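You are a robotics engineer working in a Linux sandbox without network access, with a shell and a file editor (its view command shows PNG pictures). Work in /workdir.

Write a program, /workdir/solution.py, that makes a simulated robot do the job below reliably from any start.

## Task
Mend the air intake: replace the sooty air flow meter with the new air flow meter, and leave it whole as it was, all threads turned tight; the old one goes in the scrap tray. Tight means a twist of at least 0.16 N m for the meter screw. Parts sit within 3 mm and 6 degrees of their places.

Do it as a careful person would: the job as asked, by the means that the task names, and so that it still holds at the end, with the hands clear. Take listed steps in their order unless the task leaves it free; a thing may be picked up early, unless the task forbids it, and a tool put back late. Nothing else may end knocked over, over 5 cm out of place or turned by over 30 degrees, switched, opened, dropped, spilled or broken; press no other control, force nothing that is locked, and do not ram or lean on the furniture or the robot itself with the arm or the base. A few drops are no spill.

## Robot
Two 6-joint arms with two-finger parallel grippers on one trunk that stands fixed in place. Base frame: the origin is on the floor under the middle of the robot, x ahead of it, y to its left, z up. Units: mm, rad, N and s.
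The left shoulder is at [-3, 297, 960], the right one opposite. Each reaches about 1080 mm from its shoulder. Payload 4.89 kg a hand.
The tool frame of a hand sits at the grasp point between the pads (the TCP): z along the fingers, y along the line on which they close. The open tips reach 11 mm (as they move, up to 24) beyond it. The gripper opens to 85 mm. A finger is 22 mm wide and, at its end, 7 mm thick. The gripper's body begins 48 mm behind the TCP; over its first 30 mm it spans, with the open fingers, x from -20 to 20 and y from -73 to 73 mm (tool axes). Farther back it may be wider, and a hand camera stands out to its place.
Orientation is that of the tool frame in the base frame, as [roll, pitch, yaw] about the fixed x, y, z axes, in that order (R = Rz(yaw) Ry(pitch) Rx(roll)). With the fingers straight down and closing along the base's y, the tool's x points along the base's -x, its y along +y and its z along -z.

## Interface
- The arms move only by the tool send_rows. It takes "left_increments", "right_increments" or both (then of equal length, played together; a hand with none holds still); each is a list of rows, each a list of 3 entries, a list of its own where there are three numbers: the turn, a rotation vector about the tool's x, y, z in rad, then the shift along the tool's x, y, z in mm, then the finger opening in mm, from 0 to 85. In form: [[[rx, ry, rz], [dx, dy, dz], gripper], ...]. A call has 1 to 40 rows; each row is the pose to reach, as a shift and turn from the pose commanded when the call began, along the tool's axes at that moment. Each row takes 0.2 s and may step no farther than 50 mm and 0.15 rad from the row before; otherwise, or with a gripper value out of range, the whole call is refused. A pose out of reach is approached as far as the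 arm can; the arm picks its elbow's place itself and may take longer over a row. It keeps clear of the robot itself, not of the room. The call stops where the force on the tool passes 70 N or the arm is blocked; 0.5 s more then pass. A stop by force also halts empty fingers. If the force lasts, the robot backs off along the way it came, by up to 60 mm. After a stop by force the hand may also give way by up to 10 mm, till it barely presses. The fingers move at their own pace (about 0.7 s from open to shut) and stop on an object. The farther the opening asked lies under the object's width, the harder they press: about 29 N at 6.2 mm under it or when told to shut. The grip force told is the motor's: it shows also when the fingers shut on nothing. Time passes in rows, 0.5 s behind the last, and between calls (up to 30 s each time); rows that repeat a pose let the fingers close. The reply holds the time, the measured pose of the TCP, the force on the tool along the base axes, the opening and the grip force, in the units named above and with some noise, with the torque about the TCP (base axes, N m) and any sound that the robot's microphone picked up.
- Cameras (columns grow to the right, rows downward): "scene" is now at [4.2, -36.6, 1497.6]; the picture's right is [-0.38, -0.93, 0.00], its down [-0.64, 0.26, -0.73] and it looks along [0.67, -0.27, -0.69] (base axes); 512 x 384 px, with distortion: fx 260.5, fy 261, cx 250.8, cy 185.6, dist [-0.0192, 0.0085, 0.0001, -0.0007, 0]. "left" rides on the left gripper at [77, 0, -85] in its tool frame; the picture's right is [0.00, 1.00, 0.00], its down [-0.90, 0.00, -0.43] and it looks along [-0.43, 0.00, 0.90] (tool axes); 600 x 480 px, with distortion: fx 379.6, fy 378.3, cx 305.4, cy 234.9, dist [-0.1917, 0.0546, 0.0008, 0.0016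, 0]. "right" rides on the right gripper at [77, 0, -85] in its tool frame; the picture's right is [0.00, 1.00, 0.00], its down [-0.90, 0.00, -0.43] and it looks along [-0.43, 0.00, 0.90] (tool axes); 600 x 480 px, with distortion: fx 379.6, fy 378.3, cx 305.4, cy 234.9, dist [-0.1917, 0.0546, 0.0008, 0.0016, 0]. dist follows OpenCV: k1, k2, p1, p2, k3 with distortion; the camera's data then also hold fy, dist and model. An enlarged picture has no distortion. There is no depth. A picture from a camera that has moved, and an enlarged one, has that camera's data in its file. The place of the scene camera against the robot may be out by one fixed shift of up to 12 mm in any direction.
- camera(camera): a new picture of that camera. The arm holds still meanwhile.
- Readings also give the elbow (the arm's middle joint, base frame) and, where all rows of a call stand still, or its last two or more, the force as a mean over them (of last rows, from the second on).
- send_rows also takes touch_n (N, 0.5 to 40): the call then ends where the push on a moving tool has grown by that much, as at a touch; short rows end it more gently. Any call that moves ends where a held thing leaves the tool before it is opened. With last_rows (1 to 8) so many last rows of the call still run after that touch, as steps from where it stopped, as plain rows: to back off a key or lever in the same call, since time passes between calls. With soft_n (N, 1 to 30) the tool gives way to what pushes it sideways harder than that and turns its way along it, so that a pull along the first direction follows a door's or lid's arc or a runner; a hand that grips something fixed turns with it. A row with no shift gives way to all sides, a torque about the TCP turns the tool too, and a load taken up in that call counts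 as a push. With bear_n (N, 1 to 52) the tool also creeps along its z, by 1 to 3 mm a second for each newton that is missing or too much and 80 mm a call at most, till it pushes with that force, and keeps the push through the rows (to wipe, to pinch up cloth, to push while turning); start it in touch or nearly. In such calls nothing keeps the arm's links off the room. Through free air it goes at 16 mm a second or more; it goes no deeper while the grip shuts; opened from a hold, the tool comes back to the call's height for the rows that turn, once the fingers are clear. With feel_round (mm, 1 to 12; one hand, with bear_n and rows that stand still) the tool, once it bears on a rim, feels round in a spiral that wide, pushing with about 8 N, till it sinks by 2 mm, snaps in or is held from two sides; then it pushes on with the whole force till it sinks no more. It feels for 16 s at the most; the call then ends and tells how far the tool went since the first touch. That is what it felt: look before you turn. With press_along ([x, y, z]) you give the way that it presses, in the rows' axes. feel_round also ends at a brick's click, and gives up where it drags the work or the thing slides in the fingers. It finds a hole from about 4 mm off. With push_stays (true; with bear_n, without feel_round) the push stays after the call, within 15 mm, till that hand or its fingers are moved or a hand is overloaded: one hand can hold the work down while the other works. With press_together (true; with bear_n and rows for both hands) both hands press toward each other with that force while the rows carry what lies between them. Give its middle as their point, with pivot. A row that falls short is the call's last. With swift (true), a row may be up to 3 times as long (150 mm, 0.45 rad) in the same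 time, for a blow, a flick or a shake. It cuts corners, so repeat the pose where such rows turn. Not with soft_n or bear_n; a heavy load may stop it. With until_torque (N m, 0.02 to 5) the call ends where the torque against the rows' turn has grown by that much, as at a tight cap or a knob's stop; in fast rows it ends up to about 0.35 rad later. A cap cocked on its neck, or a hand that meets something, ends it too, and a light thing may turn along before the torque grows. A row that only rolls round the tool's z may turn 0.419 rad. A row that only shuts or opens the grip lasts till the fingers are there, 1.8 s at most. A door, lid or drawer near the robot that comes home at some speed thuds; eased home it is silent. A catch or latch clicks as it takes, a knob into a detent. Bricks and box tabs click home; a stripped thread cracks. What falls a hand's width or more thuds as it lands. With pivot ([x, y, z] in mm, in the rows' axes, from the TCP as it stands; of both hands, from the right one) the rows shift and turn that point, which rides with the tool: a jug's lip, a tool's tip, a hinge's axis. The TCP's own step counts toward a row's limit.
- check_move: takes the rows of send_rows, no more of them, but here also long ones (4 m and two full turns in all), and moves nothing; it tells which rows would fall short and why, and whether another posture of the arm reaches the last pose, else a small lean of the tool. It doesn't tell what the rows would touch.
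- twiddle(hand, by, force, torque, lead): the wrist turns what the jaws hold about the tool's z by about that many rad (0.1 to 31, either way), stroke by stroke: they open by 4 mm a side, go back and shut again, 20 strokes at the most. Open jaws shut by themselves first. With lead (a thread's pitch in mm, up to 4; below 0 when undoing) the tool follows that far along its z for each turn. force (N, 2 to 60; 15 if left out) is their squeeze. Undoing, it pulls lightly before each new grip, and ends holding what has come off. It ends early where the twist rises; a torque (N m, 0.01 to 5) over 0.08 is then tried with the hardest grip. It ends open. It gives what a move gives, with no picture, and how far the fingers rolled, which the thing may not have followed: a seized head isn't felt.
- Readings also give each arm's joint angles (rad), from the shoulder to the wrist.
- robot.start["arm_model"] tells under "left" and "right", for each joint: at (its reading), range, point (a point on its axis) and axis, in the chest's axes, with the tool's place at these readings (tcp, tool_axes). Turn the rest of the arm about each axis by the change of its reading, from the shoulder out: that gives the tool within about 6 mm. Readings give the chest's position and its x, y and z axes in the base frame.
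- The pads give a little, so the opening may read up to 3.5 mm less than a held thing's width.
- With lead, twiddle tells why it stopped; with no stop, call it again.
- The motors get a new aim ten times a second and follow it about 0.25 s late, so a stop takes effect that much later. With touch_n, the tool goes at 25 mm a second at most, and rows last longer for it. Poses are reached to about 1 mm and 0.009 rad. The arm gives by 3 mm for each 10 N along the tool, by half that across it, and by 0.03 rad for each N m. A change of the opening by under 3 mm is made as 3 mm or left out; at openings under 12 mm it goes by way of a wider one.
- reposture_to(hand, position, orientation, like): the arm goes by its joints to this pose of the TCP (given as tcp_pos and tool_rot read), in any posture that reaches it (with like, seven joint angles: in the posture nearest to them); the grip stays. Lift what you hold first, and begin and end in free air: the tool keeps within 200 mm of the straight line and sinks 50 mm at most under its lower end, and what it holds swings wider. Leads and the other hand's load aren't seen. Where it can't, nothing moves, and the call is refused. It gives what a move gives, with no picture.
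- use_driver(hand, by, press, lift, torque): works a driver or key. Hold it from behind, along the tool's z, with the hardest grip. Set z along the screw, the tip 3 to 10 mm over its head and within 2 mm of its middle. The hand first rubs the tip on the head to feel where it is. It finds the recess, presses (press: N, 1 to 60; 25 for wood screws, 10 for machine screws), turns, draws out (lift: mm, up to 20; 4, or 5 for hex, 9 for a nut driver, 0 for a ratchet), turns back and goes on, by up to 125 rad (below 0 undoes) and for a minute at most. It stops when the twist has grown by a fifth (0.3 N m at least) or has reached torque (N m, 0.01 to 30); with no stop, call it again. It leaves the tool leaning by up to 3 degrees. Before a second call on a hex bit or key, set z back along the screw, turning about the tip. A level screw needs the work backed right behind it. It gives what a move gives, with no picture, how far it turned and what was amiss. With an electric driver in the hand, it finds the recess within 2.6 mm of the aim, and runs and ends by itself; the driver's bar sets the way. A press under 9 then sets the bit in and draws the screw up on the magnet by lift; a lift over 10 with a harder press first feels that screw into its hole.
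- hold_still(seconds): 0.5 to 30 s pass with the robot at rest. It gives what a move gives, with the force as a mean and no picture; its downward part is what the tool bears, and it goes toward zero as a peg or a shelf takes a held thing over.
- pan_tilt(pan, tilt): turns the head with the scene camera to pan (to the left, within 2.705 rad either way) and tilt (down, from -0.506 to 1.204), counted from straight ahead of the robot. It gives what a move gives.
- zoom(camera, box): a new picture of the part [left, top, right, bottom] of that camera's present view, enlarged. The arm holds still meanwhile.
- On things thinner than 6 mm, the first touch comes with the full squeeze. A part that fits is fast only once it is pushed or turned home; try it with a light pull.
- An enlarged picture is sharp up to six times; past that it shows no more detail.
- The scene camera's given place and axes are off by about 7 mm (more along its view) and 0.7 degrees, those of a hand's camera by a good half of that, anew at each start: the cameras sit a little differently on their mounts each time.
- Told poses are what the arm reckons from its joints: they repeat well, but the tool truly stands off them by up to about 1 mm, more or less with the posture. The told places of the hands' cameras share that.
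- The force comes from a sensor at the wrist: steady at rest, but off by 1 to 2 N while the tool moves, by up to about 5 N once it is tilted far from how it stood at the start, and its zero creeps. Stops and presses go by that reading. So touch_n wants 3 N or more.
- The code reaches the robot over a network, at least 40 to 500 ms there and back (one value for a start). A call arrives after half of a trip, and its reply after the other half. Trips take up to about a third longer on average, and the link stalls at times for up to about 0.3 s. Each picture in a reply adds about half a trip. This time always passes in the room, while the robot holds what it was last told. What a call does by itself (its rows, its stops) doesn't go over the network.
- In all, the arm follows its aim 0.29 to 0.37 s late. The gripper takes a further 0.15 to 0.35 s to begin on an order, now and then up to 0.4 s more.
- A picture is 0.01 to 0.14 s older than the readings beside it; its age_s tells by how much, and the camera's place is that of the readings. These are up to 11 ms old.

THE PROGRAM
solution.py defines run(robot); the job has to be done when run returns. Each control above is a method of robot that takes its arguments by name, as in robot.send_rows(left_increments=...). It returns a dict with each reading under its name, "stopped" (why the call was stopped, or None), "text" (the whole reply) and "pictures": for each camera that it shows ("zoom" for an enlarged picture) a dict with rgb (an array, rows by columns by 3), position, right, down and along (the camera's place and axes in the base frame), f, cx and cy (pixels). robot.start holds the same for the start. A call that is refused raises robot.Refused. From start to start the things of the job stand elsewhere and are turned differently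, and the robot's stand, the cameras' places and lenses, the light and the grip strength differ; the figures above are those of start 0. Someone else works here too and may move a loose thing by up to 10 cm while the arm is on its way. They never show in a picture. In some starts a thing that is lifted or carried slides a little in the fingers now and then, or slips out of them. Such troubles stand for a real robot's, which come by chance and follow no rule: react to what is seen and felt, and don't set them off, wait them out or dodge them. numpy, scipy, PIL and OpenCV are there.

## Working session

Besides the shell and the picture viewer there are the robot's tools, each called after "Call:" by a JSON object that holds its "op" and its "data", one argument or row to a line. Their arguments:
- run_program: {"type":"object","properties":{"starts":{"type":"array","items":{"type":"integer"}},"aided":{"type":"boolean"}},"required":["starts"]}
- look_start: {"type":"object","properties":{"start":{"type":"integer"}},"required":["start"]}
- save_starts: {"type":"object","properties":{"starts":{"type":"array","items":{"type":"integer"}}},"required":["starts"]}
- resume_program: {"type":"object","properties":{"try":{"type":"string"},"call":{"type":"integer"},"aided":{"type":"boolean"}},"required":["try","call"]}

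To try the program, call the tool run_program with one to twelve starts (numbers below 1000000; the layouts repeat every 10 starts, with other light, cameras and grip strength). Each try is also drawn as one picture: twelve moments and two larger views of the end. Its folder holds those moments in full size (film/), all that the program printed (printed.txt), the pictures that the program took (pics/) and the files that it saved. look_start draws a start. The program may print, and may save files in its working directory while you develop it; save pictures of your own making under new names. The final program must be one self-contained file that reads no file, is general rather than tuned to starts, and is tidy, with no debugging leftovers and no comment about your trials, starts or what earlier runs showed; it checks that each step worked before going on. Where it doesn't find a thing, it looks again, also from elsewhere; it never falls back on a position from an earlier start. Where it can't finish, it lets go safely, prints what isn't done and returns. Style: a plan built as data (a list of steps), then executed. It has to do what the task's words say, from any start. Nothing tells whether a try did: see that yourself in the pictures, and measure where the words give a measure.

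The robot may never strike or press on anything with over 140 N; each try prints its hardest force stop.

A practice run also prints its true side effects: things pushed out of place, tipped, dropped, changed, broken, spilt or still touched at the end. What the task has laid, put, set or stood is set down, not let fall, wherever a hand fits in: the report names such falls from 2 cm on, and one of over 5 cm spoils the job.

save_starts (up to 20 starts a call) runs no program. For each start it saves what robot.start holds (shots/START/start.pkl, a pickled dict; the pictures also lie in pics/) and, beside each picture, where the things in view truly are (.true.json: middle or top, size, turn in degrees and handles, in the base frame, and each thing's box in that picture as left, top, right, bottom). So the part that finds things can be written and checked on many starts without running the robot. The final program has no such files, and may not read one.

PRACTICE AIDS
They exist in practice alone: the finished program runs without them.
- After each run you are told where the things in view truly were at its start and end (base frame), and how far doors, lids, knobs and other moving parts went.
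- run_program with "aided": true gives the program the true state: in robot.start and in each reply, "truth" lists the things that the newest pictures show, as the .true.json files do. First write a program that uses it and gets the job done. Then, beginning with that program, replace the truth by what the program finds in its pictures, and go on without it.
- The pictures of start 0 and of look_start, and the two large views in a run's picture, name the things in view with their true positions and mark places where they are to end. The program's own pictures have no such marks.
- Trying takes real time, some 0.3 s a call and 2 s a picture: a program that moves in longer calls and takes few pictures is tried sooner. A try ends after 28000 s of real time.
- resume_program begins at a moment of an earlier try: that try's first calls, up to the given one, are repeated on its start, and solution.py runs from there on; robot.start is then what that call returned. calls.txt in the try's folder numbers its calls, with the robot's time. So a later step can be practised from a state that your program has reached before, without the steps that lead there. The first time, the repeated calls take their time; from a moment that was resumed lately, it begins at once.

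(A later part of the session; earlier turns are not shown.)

```bash
cd /workdir/dev && cat p00_head.py p10_arm.py p20_view.py
```

```text
"""Replace the sooty air flow meter of the air intake with the new one."""
import collections
import functools
import itertools
import math

import cv2
import numpy as np
from scipy import ndimage
from scipy.optimize import least_squares
from scipy.spatial import ConvexHull
from scipy.spatial.transform import Rotation


# ---------------------------------------------------------------- geometry

UP = np.array([0.0, 0.0, 1.0])
CAMERA_AT = np.array([77.0, 0.0, -85.0])
WIDE = 66.0  # the opening with which the left hand waits for the driver
GIVE = 0.3  # mm that an arm gives along the tool for each N


class Trouble(Exception):
    """A step did not work out."""


class Cramped(Trouble):
    """The fingers cannot get round a thing."""


class Slipped(Trouble):
    """The thing in the fingers has left them, at about the given pose."""

    def __init__(self, name, pose):
        super().__init__(f"the {name} slipped out of the fingers")
        self.name, self.pose = name, pose


def unit(v):
    v = np.asarray(v, float)
    return v / np.linalg.norm(v)


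def turn(vector):
    return Rotation.from_rotvec(vector).as_matrix()


def turn_of(matrix):
    return Rotation.from_matrix(matrix).as_rotvec()


def rz(angle):
    return turn([0.0, 0.0, angle])


def heading(yaw):
    return np.array([math.cos(yaw), math.sin(yaw), 0.0])


def yaw_of(v):
    return math.atan2(v[1], v[0])


def wrap(angle, period=2 * math.pi):
    return (angle + period / 2) % period - period / 2


def flat(v):
    return np.array([v[0], v[1], 0.0])


def at_height(p, z):
    return np.array([p[0], p[1], z])


def facing(yaw, lean=0.0):
    """Tool axes with the fingers down, leaning towards yaw, and the camera behind them."""
    return rz(yaw + math.pi) @ np.diag([1.0, -1.0, -1.0]) @ turn([0.0, -lean, 0.0])


def finger_reach(width):
    """How far the finger tips stand beyond the TCP at this opening."""
    return 24.0 - 57.15 + math.sqrt(57.15 ** 2 - (width / 2 - 6.5) ** 2)


class Pose:
    """Where a thing is: its origin and its axes."""

    def __init__(self, p, R=None):
        self.p, self.R = np.array(p, float), np.eye(3) if R is None else np.array(R, float)

    def __call__(self, points):
        return np.asarray(points, float) @ self.R.T + self.p

    def __matmul__(self, other):
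        return Pose(self(other.p), self.R @ other.R)

    def inverse(self):
        return Pose(-self.p @ self.R, self.R.T)

    @property
    def yaw(self):
        return yaw_of(self.R[:, 0])

    @property
    def tilt(self):
        return math.acos(min(1.0, max(-1.0, self.R[2, 2])))

    def moved(self, shift):
        return Pose(self.p + shift, self.R)

    def backed(self, distance):
        """The same pose, that far back along its own z."""
        return self.moved(-distance * self.R[:, 2])


class Chain:
    """Kinematics of one arm, from the model that the robot gives."""

    def __init__(self, model, chest, axes):
        self.used = [i for i, a in enumerate(model["axis"]) if np.linalg.norm(a) > 0.5]
        self.zero = np.array(model["at"])[self.used]
        self.range = np.array(model["range"])[self.used]
        self.points = np.array(model["point"])[self.used] @ axes + chest
        self.axes = np.array([unit(model["axis"][i]) for i in self.used]) @ axes
        self.tcp = np.array(model["tcp"]) @ axes + chest
        self.tool = Rotation.from_matrix(axes.T @ np.array(model["tool_axes"]).T).as_matrix()
        self.roll_sign = math.copysign(1.0, self.axes[5] @ self.tool[:, 2])
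        self.span = np.linalg.norm(np.diff(np.vstack([self.points[1:], self.tcp]), axis=0), axis=1).sum()

    def forward(self, q):
        turns = turn(self.axes * (q - self.zero)[:, None])
        R, t, points, axes = np.eye(3), np.zeros(3), [], []
        for point, axis, step in zip(self.points, self.axes, turns):
            points.append(R @ point + t)
            axes.append(R @ axis)
            t = t + R @ (point - step @ point)
            R = R @ step
        return R @ self.tcp + t, R @ self.tool, np.array(points), np.array(axes)

    def solve(self, tool, q):
        """Joint angles near q for a pose, or None. The last joint is left unbounded."""
        low, high = self.range[:, 0].copy(), self.range[:, 1].copy()
        low[2], low[5], high[5] = 0.12, -20.0, 20.0
        q = np.clip(q, low, high)
        for _ in range(40):
            here, axes_now, points, axes = self.forward(q)
            miss = np.r_[tool.p - here, 300 * turn_of(tool.R @ axes_now.T)]
            if np.linalg.norm(miss) < 0.3:
                return q
            J = np.c_[np.cross(axes, here - points), 300 * axes].T
            step = np.linalg.solve(J.T @ J + 25 * np.eye(6), J.T @ miss)
            q = np.clip(q + step * min(1.0, 0.4 / np.abs(step).max()), low, high)
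        return None

    def allows(self, q, margin=0.04):
        return q is not None and np.all(q > self.range[:, 0] + margin) and np.all(q < self.range[:, 1] - margin)

    def posture(self, tool):
        """Joint angles for a pose in the usual elbow-up posture, or None if out of reach."""
        if np.linalg.norm(tool.p - self.points[1]) > self.span:
            return None
        q = self.solve(tool, self.zero)
        if q is not None:
            q[5] = wrap(q[5])
        return q if self.allows(q, 0.08) else None

    def line(self, start, q, goal):
        """A straight move as a function of 0 to 1, rolled the way round that the last joint
        allows, and the angle that it turns through."""
        z = start.R.T @ goal.R[:, 2]
        swing = np.cross(UP, z)
        swing *= math.atan2(np.linalg.norm(swing), z[2]) / max(np.linalg.norm(swing), 1e-9)
        roll = turn_of((start.R @ turn(swing)).T @ goal.R)[2]

        def along(s):
            return Pose(start.p + s * (goal.p - start.p), start.R @ turn(s * swing) @ rz(s * roll))

        if abs(q[5]) + abs(roll) + np.linalg.norm(swing) > 2.0:
            for s in (0.25, 0.5, 0.75, 1.0):
                solved = self.solve(along(s), q)
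                q = q if solved is None else solved
            if abs(q[5]) > math.pi:
                roll -= math.copysign(2 * math.pi, q[5]) * self.roll_sign
        return along, math.hypot(np.linalg.norm(swing), roll)


# ---------------------------------------------------------------- one arm

class Arm:
    """One arm with its gripper: moves in base coordinates and keeps the newest readings."""

    def __init__(self, robot, side):
        self.robot, self.side = robot, side
        start = robot.start
        self.chain = Chain(start["arm_model"][side], np.array(start["chest position"], float),
                           np.array(start["chest axes"], float))
        self.base = flat(self.chain.points[0])
        self.read(start)
        self.opening = min(85.0, self.width)
        self.aim, self.landings = self.tool, 1
        self.load = self.stopped = None

    def read(self, reply):
        self.tool = Pose(reply[self.side + "_tcp_pos"],
                         Rotation.from_euler("xyz", reply[self.side + "_tool_rot"]).as_matrix())
        self.force = np.array(reply[self.side + "_contact_force"], float)
        self.moment = np.array(reply[self.side + "_moment"], float)
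        self.width = float(reply[self.side + "_width"])
        self.q = np.array(reply[self.side + "_joint angles"], float)[self.chain.used]
        return reply

    @property
    def roll(self):
        """How far the last joint has turned the tool about its z."""
        return self.chain.roll_sign * self.q[5]

    def call(self, name, **arguments):
        """Use a control that moves this arm; raises Slipped if its load has gone."""
        try:
            reply = self.read(getattr(self.robot, name)(**arguments))
        except self.robot.Refused as refusal:
            raise Trouble(f"the robot refused {name}: {refusal}")
        self.aim, self.landings, self.stopped = self.tool, 1, reply["stopped"]
        self.check_load()
        return reply

    def check_load(self):
        if self.load and self.width < 0.6 * self.load.width:
            lost, self.load = self.load, None
            raise Slipped(lost.name, self.tool @ lost.in_hand)

    def send(self, rows, **options):
        """Play rows of (turn, shift) in the tool's axes. Each call lands a little off its aim,
        so the commanded pose is tracked as a running mean of the landings."""
        aim, landings = self.aim @ Pose(rows[-1][1], turn(rows[-1][0])), self.landings
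        reply = self.call("send_rows", **self.increments(rows), **options)
        off, twist = self.tool.p - aim.p, turn_of(aim.R.T @ self.tool.R)
        if reply["stopped"]:
            return reply
        if "bear_n" in options:
            self.aim, self.landings = aim.backed(-(off - GIVE * self.force) @ aim.R[:, 2]), landings
        elif np.linalg.norm(off) < 1.6 and np.linalg.norm(twist) < 0.025:
            self.landings = min(landings + 1, 4)
            self.aim = Pose(aim.p + off / self.landings, aim.R @ turn(twist / self.landings))
        return reply

    def path(self, goals, step, pace):
        """Poses on straight lines through some goals, at most step mm and pace rad apart."""
        poses, start, q = [], self.aim, self.q
        for goal in goals:
            along, angle = self.chain.line(start, q, goal)
            n = max(1, math.ceil(max(np.linalg.norm(goal.p - start.p) / step, angle / pace)))
            poses += [along(k / n) for k in range(1, n + 1)]
            start, q = goal, self.chain.posture(goal)
            q = self.q if q is None else q
        return poses

    def rows_to(self, poses):
        """Rows through some poses; their turns run on past half a turn without a jump."""
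        rows, last = [], np.zeros(3)
        for row in (self.aim.inverse() @ pose for pose in poses):
            short = turn_of(row.R)
            last = short - 2 * math.pi * unit(short) if np.linalg.norm(short - last) > math.pi else short
            rows.append((last, row.p))
        return rows

    def increments(self, rows):
        return {self.side + "_increments": [[[float(x) for x in r], [float(x) for x in d], self.opening] for r, d in rows]}

    def objection(self, goals):
        """What the robot, which keeps clear of itself, has against a way through some poses, or None."""
        try:
            text = self.robot.check_move(**self.increments(self.rows_to(self.path(goals, 90.0, 0.35)[:40])))["text"]
        except self.robot.Refused as refusal:
            return f"refused: {refusal}"
        return text if "would fall short" in text else None

    def move(self, *goals, step, **options):
        """Go along straight lines through some poses; returns why it stopped, or None."""
        poses = self.path(goals, step, 0.14)
        for first in range(0, len(poses), 40):
            stopped = self.send(self.rows_to(poses[first:first + 40]), **options)["stopped"]
            if stopped:
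                return stopped
        return None

    def arrives(self, goals, step=None, within=2.5):
        """A move through free air; returns whether it ends that close to the last pose."""
        for way in (goals, goals[-1:]):
            stopped = self.move(*way, step=step or (32.0 if self.load else 45.0))
            if stopped:
                raise Trouble(f"the {self.side} arm was stopped: {stopped}")
            miss = goals[-1].inverse() @ self.tool
            off = max(np.linalg.norm(miss.p), 85.0 * np.linalg.norm(turn_of(miss.R)))
            if not within < off < 30.0:
                break
        return off <= within

    def go(self, goal, step=None):
        if not self.arrives([goal], step):
            raise Trouble(f"the {self.side} arm does not reach {np.round(goal.p)}")

    def feel(self, goal, force=5.0, step=3.0):
        """Go towards a pose till something is touched; returns how far short it stopped."""
        start = self.tool.p
        self.move(goal, step=step, touch_n=force)
        return float((goal.p - self.tool.p) @ unit(goal.p - start))

    def grip(self, opening):
        self.opening = float(opening)
        self.send([(np.zeros(3), np.zeros(3))])
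        return self.width

    def rest(self, seconds=0.5):
        """Stand still for a while, and take fresh readings."""
        self.read(self.robot.hold_still(seconds=seconds))
        self.check_load()


# ---------------------------------------------------------------- pictures

class View:
    """A picture with its camera. mount (turn, shift in the camera's axes) corrects the told pose."""

    def __init__(self, picture, mount):
        self.rgb = np.ascontiguousarray(picture["rgb"]).astype(np.uint8)
        self.told_p = np.array(picture["position"], float)
        axes = np.array([picture["right"], picture["down"], picture["along"]], float).T
        self.told_R = Rotation.from_matrix(axes).as_matrix()
        self.focal = np.array([picture["f"], picture.get("fy", picture["f"])], float)
        self.centre = np.array([picture["cx"], picture["cy"]], float)
        dist = picture.get("dist")
        self.dist = np.zeros(5) if dist is None else np.array(dist, float)
        self.size = np.array(self.rgb.shape[1::-1], float)
        self.remount(mount)

    def remount(self, mount):
        self.p = self.told_p + self.told_R @ mount[3:]
        self.R = self.told_R @ turn(mount[:3])

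    def project(self, points):
        local = (np.asarray(points, float) - self.p) @ self.R
        depth = np.maximum(local[..., 2], 1.0)
        x, y = local[..., 0] / depth, local[..., 1] / depth
        if self.dist.any():
            k1, k2, p1, p2, k3 = self.dist
            r2 = np.minimum(x * x + y * y, 2.5)
            gain = 1 + r2 * (k1 + r2 * (k2 + r2 * k3))
            x, y = (x * gain + 2 * p1 * x * y + p2 * (r2 + 2 * x * x),
                    y * gain + p1 * (r2 + 2 * y * y) + 2 * p2 * x * y)
        return np.stack([x, y], -1) * self.focal + self.centre

    def rays(self, pixels):
        pixels = np.asarray(pixels, float)
        xy = (pixels.reshape(-1, 2) - self.centre) / self.focal
        if self.dist.any():
            xy = cv2.undistortPoints(xy[:, None], np.eye(3), self.dist)[:, 0]
        rays = np.c_[xy, np.ones(len(xy))] @ self.R.T
        return (rays / np.linalg.norm(rays, axis=1, keepdims=True)).reshape(pixels.shape[:-1] + (3,))

    def on_level(self, pixels, z):
        rays = self.rays(pixels)
        return self.p + rays * ((z - self.p[2]) / np.minimum(rays[..., 2], -1e-3))[..., None]

    def scale(self, point):
        """Pixels for each mm at that point."""
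        return self.focal[0] / max((np.asarray(point) - self.p) @ self.R[:, 2], 1.0)

    def shows(self, points, margin=2.0):
        pixels = self.project(points)
        return np.all((pixels > margin) & (pixels < self.size - 1 - margin), axis=-1)

    def sample(self, image, points):
        """Values of an image of this view at a 2-D array of points in the room."""
        pixels = self.project(points).astype(np.float32)
        return cv2.remap(image, pixels, None, cv2.INTER_LINEAR, borderMode=cv2.BORDER_REPLICATE)

    def logs(self):
        """Logarithms of red, green and blue, so that steps count alike in light and shadow."""
        return np.log(cv2.GaussianBlur(self.rgb.astype(np.float32), (0, 0), 0.9) + 8.0)


def brightness(view):
    return view.logs.mean(axis=2)


def darkness(view):
    return -brightness(view)


def whiteness(view):
    return view.logs.min(axis=2)


def warmth(view):
    return view.logs[..., 0] - view.logs[..., 2]


def redness(view):
    return view.logs[..., 0] - view.logs[..., 1]


def greenness(view):
    return view.logs[..., 1] - (view.logs[..., 0] + view.logs[..., 2]) / 2


def blackness(view):
    """High on dark, colourless things; the bench stays low even where it lies in shadow."""
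    return 5.0 - brightness(view) - 2.0 * warmth(view)


def greyness(view):
    """Like blackness, but high on black things even where they shine."""
    return darkness(view) - 4.0 * warmth(view)


def drabness(view):
    """High on dark, dull things, also against the red tray."""
    return darkness(view) - 2.0 * redness(view)


def level_grid(centre, half, pitch):
    """A square of points on the level of centre; rows run along y, columns along x."""
    steps = np.arange(-half, half + pitch / 2, pitch)
    x, y = np.meshgrid(steps, steps)
    return np.asarray(centre, float) + np.stack([x, y, 0 * x], -1)


def meet(sightings):
    """The point nearest to the rays (view, pixel), and how far the worst ray misses it."""
    A, b, parts = np.zeros((3, 3)), np.zeros(3), []
    for view, pixel in sightings:
        ray = view.rays(pixel)
        across = np.eye(3) - np.outer(ray, ray)
        A, b = A + across, b + across @ view.p
        parts.append((across, view.p))
    point = np.linalg.lstsq(A, b, rcond=None)[0]
    return point, max(np.linalg.norm(across @ (point - p)) for across, p in parts)


def round_scores(view, image, centre, half, inner, outer):
    """For level points about centre, how far the image within the inner radii stands above all
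    four quarters of the band between the outer radii. Returns the points and their scores."""
    pitch = inner[1] / 10
    n = math.ceil(outer[1] / pitch)
    grid = level_grid(centre, half + n * pitch, pitch)
    patch = view.sample(image, grid)
    y, x = np.mgrid[-n:n + 1, -n:n + 1] * pitch
    r = np.hypot(x, y)

    def mean(where):
        return cv2.filter2D(patch, -1, (where / where.sum()).astype(np.float32))[n:-n, n:-n]

    band = (r >= outer[0]) & (r <= outer[1])
    quarters = [mean(band & side) for side in (x > abs(y), x < -abs(y), y > abs(x), y < -abs(x))]
    scores = mean((r >= inner[0]) & (r <= inner[1])) - (np.max(quarters, axis=0) + np.mean(quarters, axis=0)) / 2
    grid = grid[n:-n, n:-n]
    return grid, np.where(view.shows(grid), scores, -1.0)


def trace_circle(view, image, centre, radius, reach, ridge=False):
    """Fit a level circle, within reach of a guess, to the edge where the image falls outwards,
    or to its ridge. Returns its centre, its radius and the share of the rim that lies on it."""
    angles = np.linspace(0, 2 * math.pi, 72, endpoint=False)
    spokes = np.stack([np.cos(angles), np.sin(angles), 0 * angles], -1)
    centre, share = np.array(centre, float), 0.0
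    for span in (reach, max(reach / 2.5, 0.5)):
        steps = radius + np.linspace(-span, span, 41)
        values = view.sample(image, centre + spokes[:, None] * steps[None, :, None])
        values = ndimage.gaussian_filter1d(values, 1.0, axis=1)
        peaks = values - values.min(axis=1, keepdims=True) if ridge else -np.gradient(values, axis=1)
        weight = np.clip(peaks - 0.6 * peaks.max(axis=1, keepdims=True), 0, None) + 1e-12
        weight *= np.abs(np.arange(41) - peaks.argmax(axis=1)[:, None]) <= 10
        rim = spokes[:, :2] * ((weight * steps).sum(axis=1) / weight.sum(axis=1))[:, None]
        tolerance = max(0.08, 0.5 / view.scale(centre))
        fit = least_squares(lambda x: np.linalg.norm(rim - x[:2], axis=1) - x[2], [0.0, 0.0, radius],
                            loss="cauchy", f_scale=tolerance)
        centre, radius = centre + [fit.x[0], fit.x[1], 0.0], fit.x[2]
        share = np.mean(np.abs(fit.fun) < 2 * tolerance)
    return centre, radius, share


def find_hole(view, guess, radius, reach, contrast=0.3):
    """The middle of a dark round hole on the level of the guess, or None."""
    image = darkness(view)
    grid, scores = round_scores(view, image, guess, reach, (0, 0.9 * radius), (1.1 * radius, 1.4 * radius))
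    best = np.unravel_index(scores.argmax(), scores.shape)
    if scores[best] < contrast:
        return None
    centre, found, share = trace_circle(view, image, grid[best], radius, 0.25 * radius)
    return centre if share > 0.6 and abs(found / radius - 1) < 0.12 else None


def fit_mount(sightings, marks, apart):
    """The camera's error on its mount and the places of two level marks, that far apart, from
    sightings (view, number of the mark, pixel). Also returns the misses in mm."""
    spread = np.array([0.005] * 3 + [2.5] * 3)

    def misses(x):
        a, b = places = x[6:].reshape(2, 3)
        out = [0.1 * x[:6] / spread, [3 * (np.linalg.norm(a - b) - apart), 3 * (a[2] - b[2])]]
        for view, k, pixel in sightings:
            view.remount(x[:6])
            out.append((view.project(places[k]) - pixel) / view.scale(places[k]))
        return np.concatenate(out)

    fit = least_squares(misses, np.r_[np.zeros(6), np.ravel(marks)], x_scale=np.r_[spread, np.ones(6)])
    return fit.x[:6], fit.x[6:].reshape(2, 3), np.abs(misses(fit.x)[8:])
```

```bash
cd /workdir/dev && cat p60_job.py
```

```text
# ---------------------------------------------------------------- the job

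def lean_of(tool):
    return math.pi - tool.tilt


def spun(pose, count):
    """A pose turned about the upright through its origin in so many even steps."""
    return [Pose(pose.p, rz(2 * math.pi * k / count) @ pose.R) for k in range(count)]


class Job:
    """The steps of the job. Each looks at how things stand, so it can be begun again after a trouble."""

    def __init__(self, robot):
        self.room = Room()
        self.left, self.right = Arm(robot, "left"), Arm(robot, "right")
        self.sight = Sight(robot, self.room, self.right)
        self.depot = self.left_post = self.driver_yaw = None
        self.heads = [None, None]

    # ---- taking and letting go

    def fits_hand(self, tool, opening, name, least=2.0):
        """The least gap on the way in along the fingers, and out upwards; None if it is too small."""
        poses = [tool, tool.backed(20.0), tool.backed(55.0), tool.moved(25.0 * UP), tool.moved(65.0 * UP)]
        gap = self.room.hand_gap(tool, opening - 12.0, (name,))
        for pose in poses:
            if gap > least:
                gap = min(gap, self.room.clearance(self.right, pose, opening, (name,), loaded=False))
        if gap <= least:
            return None
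        return gap if self.right.chain.posture(tool.moved(95.0 * UP)) is not None else min(gap, 3.0)

    def awkward(self, tool):
        """A cost for leaning fingers and past failures, and a small one for a far reach and a camera on the far side."""
        wrist = flat(tool.backed(240.0).p - self.right.base)
        cost = lean_of(tool) ** 2 + 0.5 * self.room.failures_near(tool)
        return cost + max(0.0, np.linalg.norm(wrist) - 600.0) / 2000.0 + 0.02 * (tool.R[:, 0] @ unit(wrist))

    def best_place(self, name, in_hand, width, targets, steepest=1.3):
        """Of some poses for a held thing, the one that the hand reaches best, with its cost."""
        best = (math.inf, None)
        tools = [(target, target @ in_hand.inverse()) for target in targets]
        for cost, target, tool in sorted(((self.awkward(tool), target, tool) for target, tool in tools
                                          if lean_of(tool) < steepest), key=lambda t: t[0]):
            if cost + 0.15 > best[0]:
                break
            gap = self.fits_hand(tool, width + 14.0, name)
            if gap is not None and cost + 1.5 / gap < best[0]:
                best = (cost + 1.5 / gap, target)
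        return best

    def choose_grasp(self, name, pose, *wishes, steepest=1.3):
        """The grasp on a thing at a pose that serves best to bring it to another. A wish is some
        grasps and some such poses; the first wish that can be met counts."""
        for grasps, targets in wishes:
            best = (math.inf, None)
            for cost, grasp in sorted(((grasp.cost + self.awkward(pose @ grasp.tool), grasp) for grasp in grasps
                                       if lean_of(pose @ grasp.tool) < 1.0), key=lambda option: option[0]):
                gap = self.fits_hand(pose @ grasp.tool, grasp.width + 14.0, name) if cost < best[0] else None
                if gap is not None and cost + 1.5 / gap < best[0]:
                    cost += 1.5 / gap + self.best_place(name, grasp.tool.inverse(), grasp.width, targets, steepest)[0]
                    best = (cost, grasp) if cost < best[0] else best
            if best[1]:
                return best[1]
        raise Cramped(f"the hand cannot get at the {name}")

    def roomier(self, name):
        """Shifts along the bench that give a lying thing more room, the best first."""
        points = self.room[name](skin(KINDS[name].parts, 7.0))
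        points[:, 2] = np.maximum(points[:, 2], self.sight.level + 22.0)
        middle = points.mean(axis=0)

        def gap(shift):
            return self.room.gap(np.c_[points + shift, np.zeros(len(points))], (name, "bench"))

        shifts = [length * heading(yaw) for yaw in np.radians(np.arange(0, 360, 15)) for length in (22.0, 45.0)]
        shifts = [shift for shift in shifts if min(gap(s * shift) for s in (0.2, 0.45, 0.7, 1.0)) > min(gap(0.0), 0.0) - 1.5
                  and self.sight.inside_edges(middle + shift) > min(self.sight.inside_edges(middle), 70.0)]
        return sorted(shifts, key=lambda shift: -min(gap(shift), 40.0) - shift @ unit(flat(self.right.base - middle)) / 3)

    def choose_push(self, name):
        """The tool poses at the start and the end of a push with shut fingers that gives a thing more room."""
        arm, room, thing = self.right, self.room, self.room.things[name]
        points, finger = thing.pose(skin(KINDS[name].seen, 7.0)), np.vstack(hand_balls(0.0)[:2])[:, :3]
        middle, shifts = points.mean(axis=0), self.roomier(name)
        heights = np.arange(max(points[:, 2].min(), self.sight.level) + 5.0, points[:, 2].max() - 4.0, 6.0)[:5]
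        for some, aside in itertools.product((shifts[:10], shifts[10:]), (0.0, 14.0, -14.0)):
            for shift, height, lean, swing in itertools.product(some, heights, (0.0, 0.4, 0.8), (0, 0.7, -0.7, 1.5, -1.5)):
                way, axes = unit(shift), facing(yaw_of(middle - arm.base) + swing, lean)
                tips = at_height(middle, height + 11.0 * math.sin(lean)) + aside * np.cross(UP, way)
                start = Pose(tips, axes).backed(finger_reach(0.0))
                fingers = np.vstack([start(finger) + z * UP for z in (0.0, 10.0, 20.0)])
                near = thing.distance(fingers - np.arange(0.0, 110.0, 2.0)[:, None, None] * way).min(axis=1) < 4.0
                start = start.moved(-2.0 * np.argmin(near) * way)
                path = [start.moved(s * (shift + 4.0 * way) + z * UP) for z in (0.0, 30.0, 70.0) for s in (0.0, 0.5, 1.0)]
                if near[:3].all() and not room.failures_near(start) \
                        and all(room.clearance(arm, tool, 0.0, (name,)) > 1.5 for tool in path):
                    return start, path[2]
        raise Trouble(f"the hand can neither take nor push the {name}")

    def nudge(self, name):
        """Push a lying thing along the bench with shut fingers, to where it has more room."""
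        arm, room = self.right, self.room
        start, end = self.choose_push(name)
        room.failures.append(start)
        room.travel(arm, start.moved(70.0 * UP), 0.0)
        if arm.feel(start, 6.0, 5.0) < 2.0:
            arm.feel(end, 8.0, 4.0)
            room.put(name, room[name].moved(flat(arm.tool.p - start.p)))
            arm.go(arm.aim.moved(3.0 * unit(start.p - end.p)))
        arm.go(arm.aim.moved(70.0 * UP), step=15.0)
        arm.grip(50.0)

    def take(self, name, grasp):
        """Close the right hand on a thing."""
        arm, tool = self.right, self.room[name] @ grasp.tool
        self.room.travel(arm, tool.backed(55.0), grasp.width + 14.0)
        if not self.seated(name) and not self.sight.still_there(name):
            raise Trouble(f"the {name} is no longer where it was")
        if arm.feel(tool, 6.0, 5.0) > 2.0:
            self.room.failures.append(tool)
            raise Trouble(f"the fingers met something on the way to the {name}")
        miss = (tool.inverse() @ arm.tool).p
        width = arm.grip(0.0)
        if not grasp.width - 4.0 < width < grasp.width + 4.0:
            arm.grip(grasp.width + 14.0)
            raise Trouble(f"the fingers closed to {width} mm, not on the {name}")
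        arm.load = Load(name, KINDS[name].parts, grasp.tool.inverse().moved(-miss * [1, 0, 1]), width)
        self.room.remove(name)
        self.sight.lost.pop(name, None)

    def lift(self, force=15.0):
        """Lift the load well clear of any hole; a driver that slides meanwhile is lifted so much more."""
        arm, load = self.right, self.right.load
        floor = (arm.tool @ load.in_hand).p[2]
        if arm.feel(arm.aim.moved(85.0 * UP), force, 5.0) > 20.0:
            raise Trouble(f"the {load.name} does not come free")
        if load.shows_handle:
            self.sight.follow_driver()
            short = floor + 85.0 - (arm.tool @ load.in_hand).p[2]
            if short > 8.0:
                arm.feel(arm.aim.moved(short * UP), force, 5.0)

    def tool_for(self, pose):
        """The tool pose that brings the right hand's load to a pose."""
        return pose @ self.right.load.in_hand.inverse()

    def place_for_load(self, targets, steepest=1.3):
        load = self.right.load
        return self.best_place(load.name, load.in_hand, load.width, targets, steepest)[1]

    def let_go(self, back=55.0):
        arm = self.right
        load, arm.load = arm.load, None
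        if load.name in KINDS:
            self.room.put(load.name, arm.tool @ load.in_hand)
        arm.grip(load.width + 14.0)
        arm.go(arm.aim.backed(back), step=12.0)

    def bring_over(self, name, places, height):
        """Bring the load that high over the best of some places on a standing thing, which may
        have been moved. Returns the place, or None if the hand reaches none as it holds the load."""
        for fresh in (False, True):
            place = self.place_for_load(places())
            if place is None:
                return None
            tools = [self.tool_for(place.moved(h * UP)) for h in np.arange(height, 0.0, -10.0)]
            self.room.travel(self.right, next(tool for tool in tools if self.right.chain.posture(tool) is not None))
            if fresh or self.sight.still_stands(name):
                return place
            self.sight.find_standing(name)

    def inspect_load(self):
        """Measure how the driver or a meter sits in the fingers, against the bare bench."""
        arm, load = self.right, self.right.load
        stand, is_driver = self.room["stand"].p, load.name == "driver"
        for spot in self.sight.free_spots(45.0 if is_driver else 70.0, (self.depot.p + stand) / 2 if self.depot else stand)[:20]:
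            for swing in np.radians([0, 45, -45, 90, -90, 135, -135, 180]):
                axes = facing(yaw_of(arm.aim.R[:, 1]) - math.pi / 2 + swing)
                ray, height = axes @ (load.in_hand.p - CAMERA_AT), 45.0 if is_driver else 90.0
                tool = Pose(at_height(spot + ray * height / min(ray[2], -60.0), spot[2] + height) - axes @ load.in_hand.p, axes)
                if self.room.clearance(arm, tool) > 20.0:
                    self.room.travel(arm, tool)
                    return self.sight.inspect_driver() if is_driver else self.sight.inspect_meter()
        raise Trouble(f"there is no bare place over which to look at the {load.name}")

    def lower(self, place, early=12.0):
        """Lower the load till it rests, about at a pose, and let it go."""
        arm = self.right
        if arm.feel(self.tool_for(place.moved(-8.0 * UP)), 5.0, 2.5) > 8.0 + early:
            raise Trouble(f"the {arm.load.name} met something on its way down")
        if not arm.stopped and arm.force[2] < 2.0:
            raise Trouble(f"there is nothing under the {arm.load.name}")
        self.let_go()

    def handy_places(self, name):
        """Sets of poses for a thing in the open, those first from which a meter is best stood upright."""
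        base, stand = self.right.base, self.room["stand"].p
        spots = self.sight.free_spots(80.0, stand + 160.0 * unit(flat(base - stand)))[:12:4]
        if name == "driver":
            for tilt in np.radians([90, 65]):
                yield [pose for spot in spots for pose in lying_drivers(spot, tilt)]
            return
        for rests, facing_base in ((RESTS[:1], 0.3), (RESTS[:3], 0.3), (RESTS, -1.0), (TIPPED, -1.0)):
            yield [pose for spot in spots for pose in lying_meters(spot, rests)
                   if pose.R[:, 2] @ unit(flat(base - spot)) > facing_base]

    def grasp_for(self, name, grasps, targets, steepest=1.3):
        """A grasp with which a thing can be brought to one of some poses, or else into the open."""
        moving = DRIVER_GRASPS if name == "driver" else METER_GRASPS
        handy = [(moving, places) for places in self.handy_places(name)]
        try:
            return self.choose_grasp(name, self.room[name], (grasps, targets), steepest=steepest)
        except Cramped:
            return self.choose_grasp(name, self.room[name], *handy)

    def can_take(self, name, grasps, targets, steepest):
        try:
            return self.grasp_for(name, grasps, targets, steepest) is not None
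        except Cramped:
            return False

    def pick_up(self, name, grasps, targets, steepest=1.3):
        """Take a thing and lift it; one that the fingers cannot get round is pushed to where it has more room."""
        try:
            self.take(name, self.grasp_for(name, grasps, targets, steepest))
        except Cramped:
            if not self.seated(name):
                self.nudge(name)
            raise
        self.lift(30.0 if self.in_bore(self.right.tool @ self.right.load.in_hand) else 15.0)

    def lay_handier(self):
        """Lay the held thing down in the open, to take it anew."""
        name = self.right.load.name
        for places in self.handy_places(name):
            place = self.place_for_load(places)
            if place:
                self.room.travel(self.right, self.tool_for(place.moved(35.0 * UP)))
                return self.lower(place, 30.0)
        raise Trouble(f"there is no room to lay the {name} down")

    def lose(self, name, pose):
        """Note that a thing has slipped out. A meter over the intake's bore may have sunk into it,
        and the driver over the rack into its hole."""
        self.room.remove(name)
        self.sight.lost[name] = pose
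        if name.endswith("meter") and np.linalg.norm(flat(pose.p - self.room["intake"].p)) < 8.0:
            self.room.put(name, self.room["intake"].moved(5.0 * UP))
        if name == "driver" and "rack" in self.room and np.linalg.norm(flat(pose.p - self.room["rack"].p)) < 40.0:
            self.room.put(name, self.rack_place())

    def recover(self):
        """After a trouble: let things settle, and get the right hand out of any narrow place."""
        arm = self.right
        arm.rest(1.5)
        if not arm.load and arm.opening == 0.0:
            arm.grip(min(85.0, arm.width + 14.0))
        if self.room.clearance(arm, arm.tool, q=arm.q) < 15.0:
            if not arm.load:
                arm.feel(arm.aim.backed(45.0), 25.0, 5.0)
            elif arm.feel(arm.aim.moved(60.0 * UP), 35.0, 5.0) > 15.0 and arm.stopped:
                self.let_go()
        if not arm.load and arm.opening < 40.0 and self.room.clearance(arm, arm.tool, 60.0, q=arm.q) > 15.0:
            arm.grip(60.0)

    def set_down(self):
        """Set whatever the right hand holds, but for the driver, down on bare bench."""
        arm = self.right
        if arm.load and arm.load.name != "driver":
            for spot in self.sight.free_spots(70.0, arm.tool.p)[:1]:
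                self.room.travel(arm, Pose(spot + 130.0 * UP, facing(yaw_of(spot - arm.base))))
            self.release(arm)

    def release(self, arm):
        """Lower a hand till it touches, and open it."""
        arm.feel(Pose(at_height(arm.aim.p, self.sight.level), arm.aim.R), 5.0, 5.0)
        arm.load = None
        arm.grip(50.0)
        arm.feel(arm.aim.moved(100.0 * UP), 20.0, 5.0)

    def clear_hands(self):
        for arm in (self.right, self.left):
            if arm.load:
                self.release(arm)
        self.sight.park(self.right)
        self.park_left()

    # ---- the first look

    def survey(self):
        self.park_left()
        self.sight.survey()

    def calibrate(self):
        self.sight.calibrate()

    def find_seat(self):
        self.heads = self.sight.find_seat()

    # ---- the meters

    def stand_places(self, name):
        """Upright poses in the stand; beside the other meter, only those that leave room round the ears."""
        stand, other = self.room["stand"], OLD if name == NEW else NEW
        places = [pose for hole in stand(STAND_HOLES) for pose in spun(Pose(hole), 24)]
        if other not in self.room or not self.sight.in_stand(self.room[other]):
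            return places
        return [pose for pose in places if np.linalg.norm(pose.p - self.room[other].p) > 30.0
                and abs(pose.R @ unit(EARS[1] - EARS[0]) @ stand.R[:, 1]) < 0.55]

    def in_bore(self, meter):
        off = meter.p - self.room["intake"].p
        return np.linalg.norm(flat(off)) < 3.0 and off[2] < PROBE + 25.0

    def seated(self, name):
        return name in self.room and self.in_bore(self.room[name])

    def locate(self, name):
        """The pose of a meter, from a fresh look unless it is in the intake."""
        if not self.seated(name):
            return self.sight.find_near(name)
        if self.room[name].p[2] > self.room["intake"].p[2] + 1.0:
            self.press_home(name)
        return self.room[name]

    def stand_meter(self, name):
        """Stand a meter upright in a hole of the meter stand."""
        arm, places = self.right, functools.partial(self.stand_places, name)
        for _ in range(5):
            if arm.load:
                self.lay_handier()
            if self.sight.in_stand(self.locate(name)):
                return
            self.pick_up(name, HEAD_GRASPS, places())
            place = self.bring_over("stand", places, PROBE + 26.0)
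            if place and abs(arm.width - arm.load.width) < 1.5:
                self.lower(place, 18.0)
        raise Trouble(f"the {name} does not stand in the stand")

    def tray_places(self):
        return lying_meters(self.room["tray"](TRAY_FLOOR * UP))

    def press_home(self, name):
        """Press with shut fingers on the meter in the intake; their height tells whether it is home."""
        arm, seat = self.right, self.room["intake"]
        tool = Pose(seat((HEAD_TOP + finger_reach(0.0)) * UP), facing(yaw_of(seat.p - arm.base)))
        self.room.travel(arm, tool.moved(50.0 * UP), 0.0)
        arm.feel(tool.moved(-14.0 * UP), 6.0, 4.0)
        if -4.0 < arm.tool.p[2] - tool.p[2] < 25.0:
            arm.send([(np.zeros(3), np.zeros(3))] * 10, bear_n=30.0)
        high = arm.tool.p[2] - tool.p[2]
        arm.move(tool.moved(50.0 * UP), step=12.0)
        arm.grip(50.0)
        if not -4.0 < high < 25.0:
            self.room.remove(name)
            self.sight.lost[name] = seat
        if abs(high) > 2.5:
            raise Trouble(f"the {name} does not sit in the intake")
        self.room.put(name, seat)

    def fit_new_meter(self):
        """Take the new meter from the stand and push it home in the intake."""
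        arm, seat = self.right, self.room["intake"]
        if not self.seated(NEW) or NEW in self.sight.lost:
            if arm.load:
                self.inspect_load()
            else:
                self.stand_meter(NEW)
                upright = [grasp for grasp in HEAD_GRASPS if lean_of(grasp.tool) < 0.1]
                self.take(NEW, self.choose_grasp(NEW, self.room[NEW], (upright, [seat])))
                self.lift()
            self.room.travel(arm, self.tool_for(seat.moved((PROBE + 30.0) * UP)))
            if arm.feel(self.tool_for(seat.moved((PROBE - 14.0) * UP)), 6.0, 2.0) > 3.0:
                raise Trouble("the new meter does not go into the intake")
            arm.feel(self.tool_for(seat.moved(-9.0 * UP)), 35.0, 2.0)
            self.let_go()
        self.press_home(NEW)

    def scrap_old_meter(self):
        """Lay the old meter in the scrap tray."""
        for _ in range(4):
            if not self.right.load:
                if self.sight.tray_holds_meter() and OLD not in self.sight.lost:
                    return
                self.locate(OLD)
                self.pick_up(OLD, METER_GRASPS, self.tray_places())
            place = self.bring_over("tray", self.tray_places, 50.0)
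            if place:
                self.lower(place, 20.0)
            else:
                self.lay_handier()
        raise Trouble("the old meter does not lie in the tray")
```

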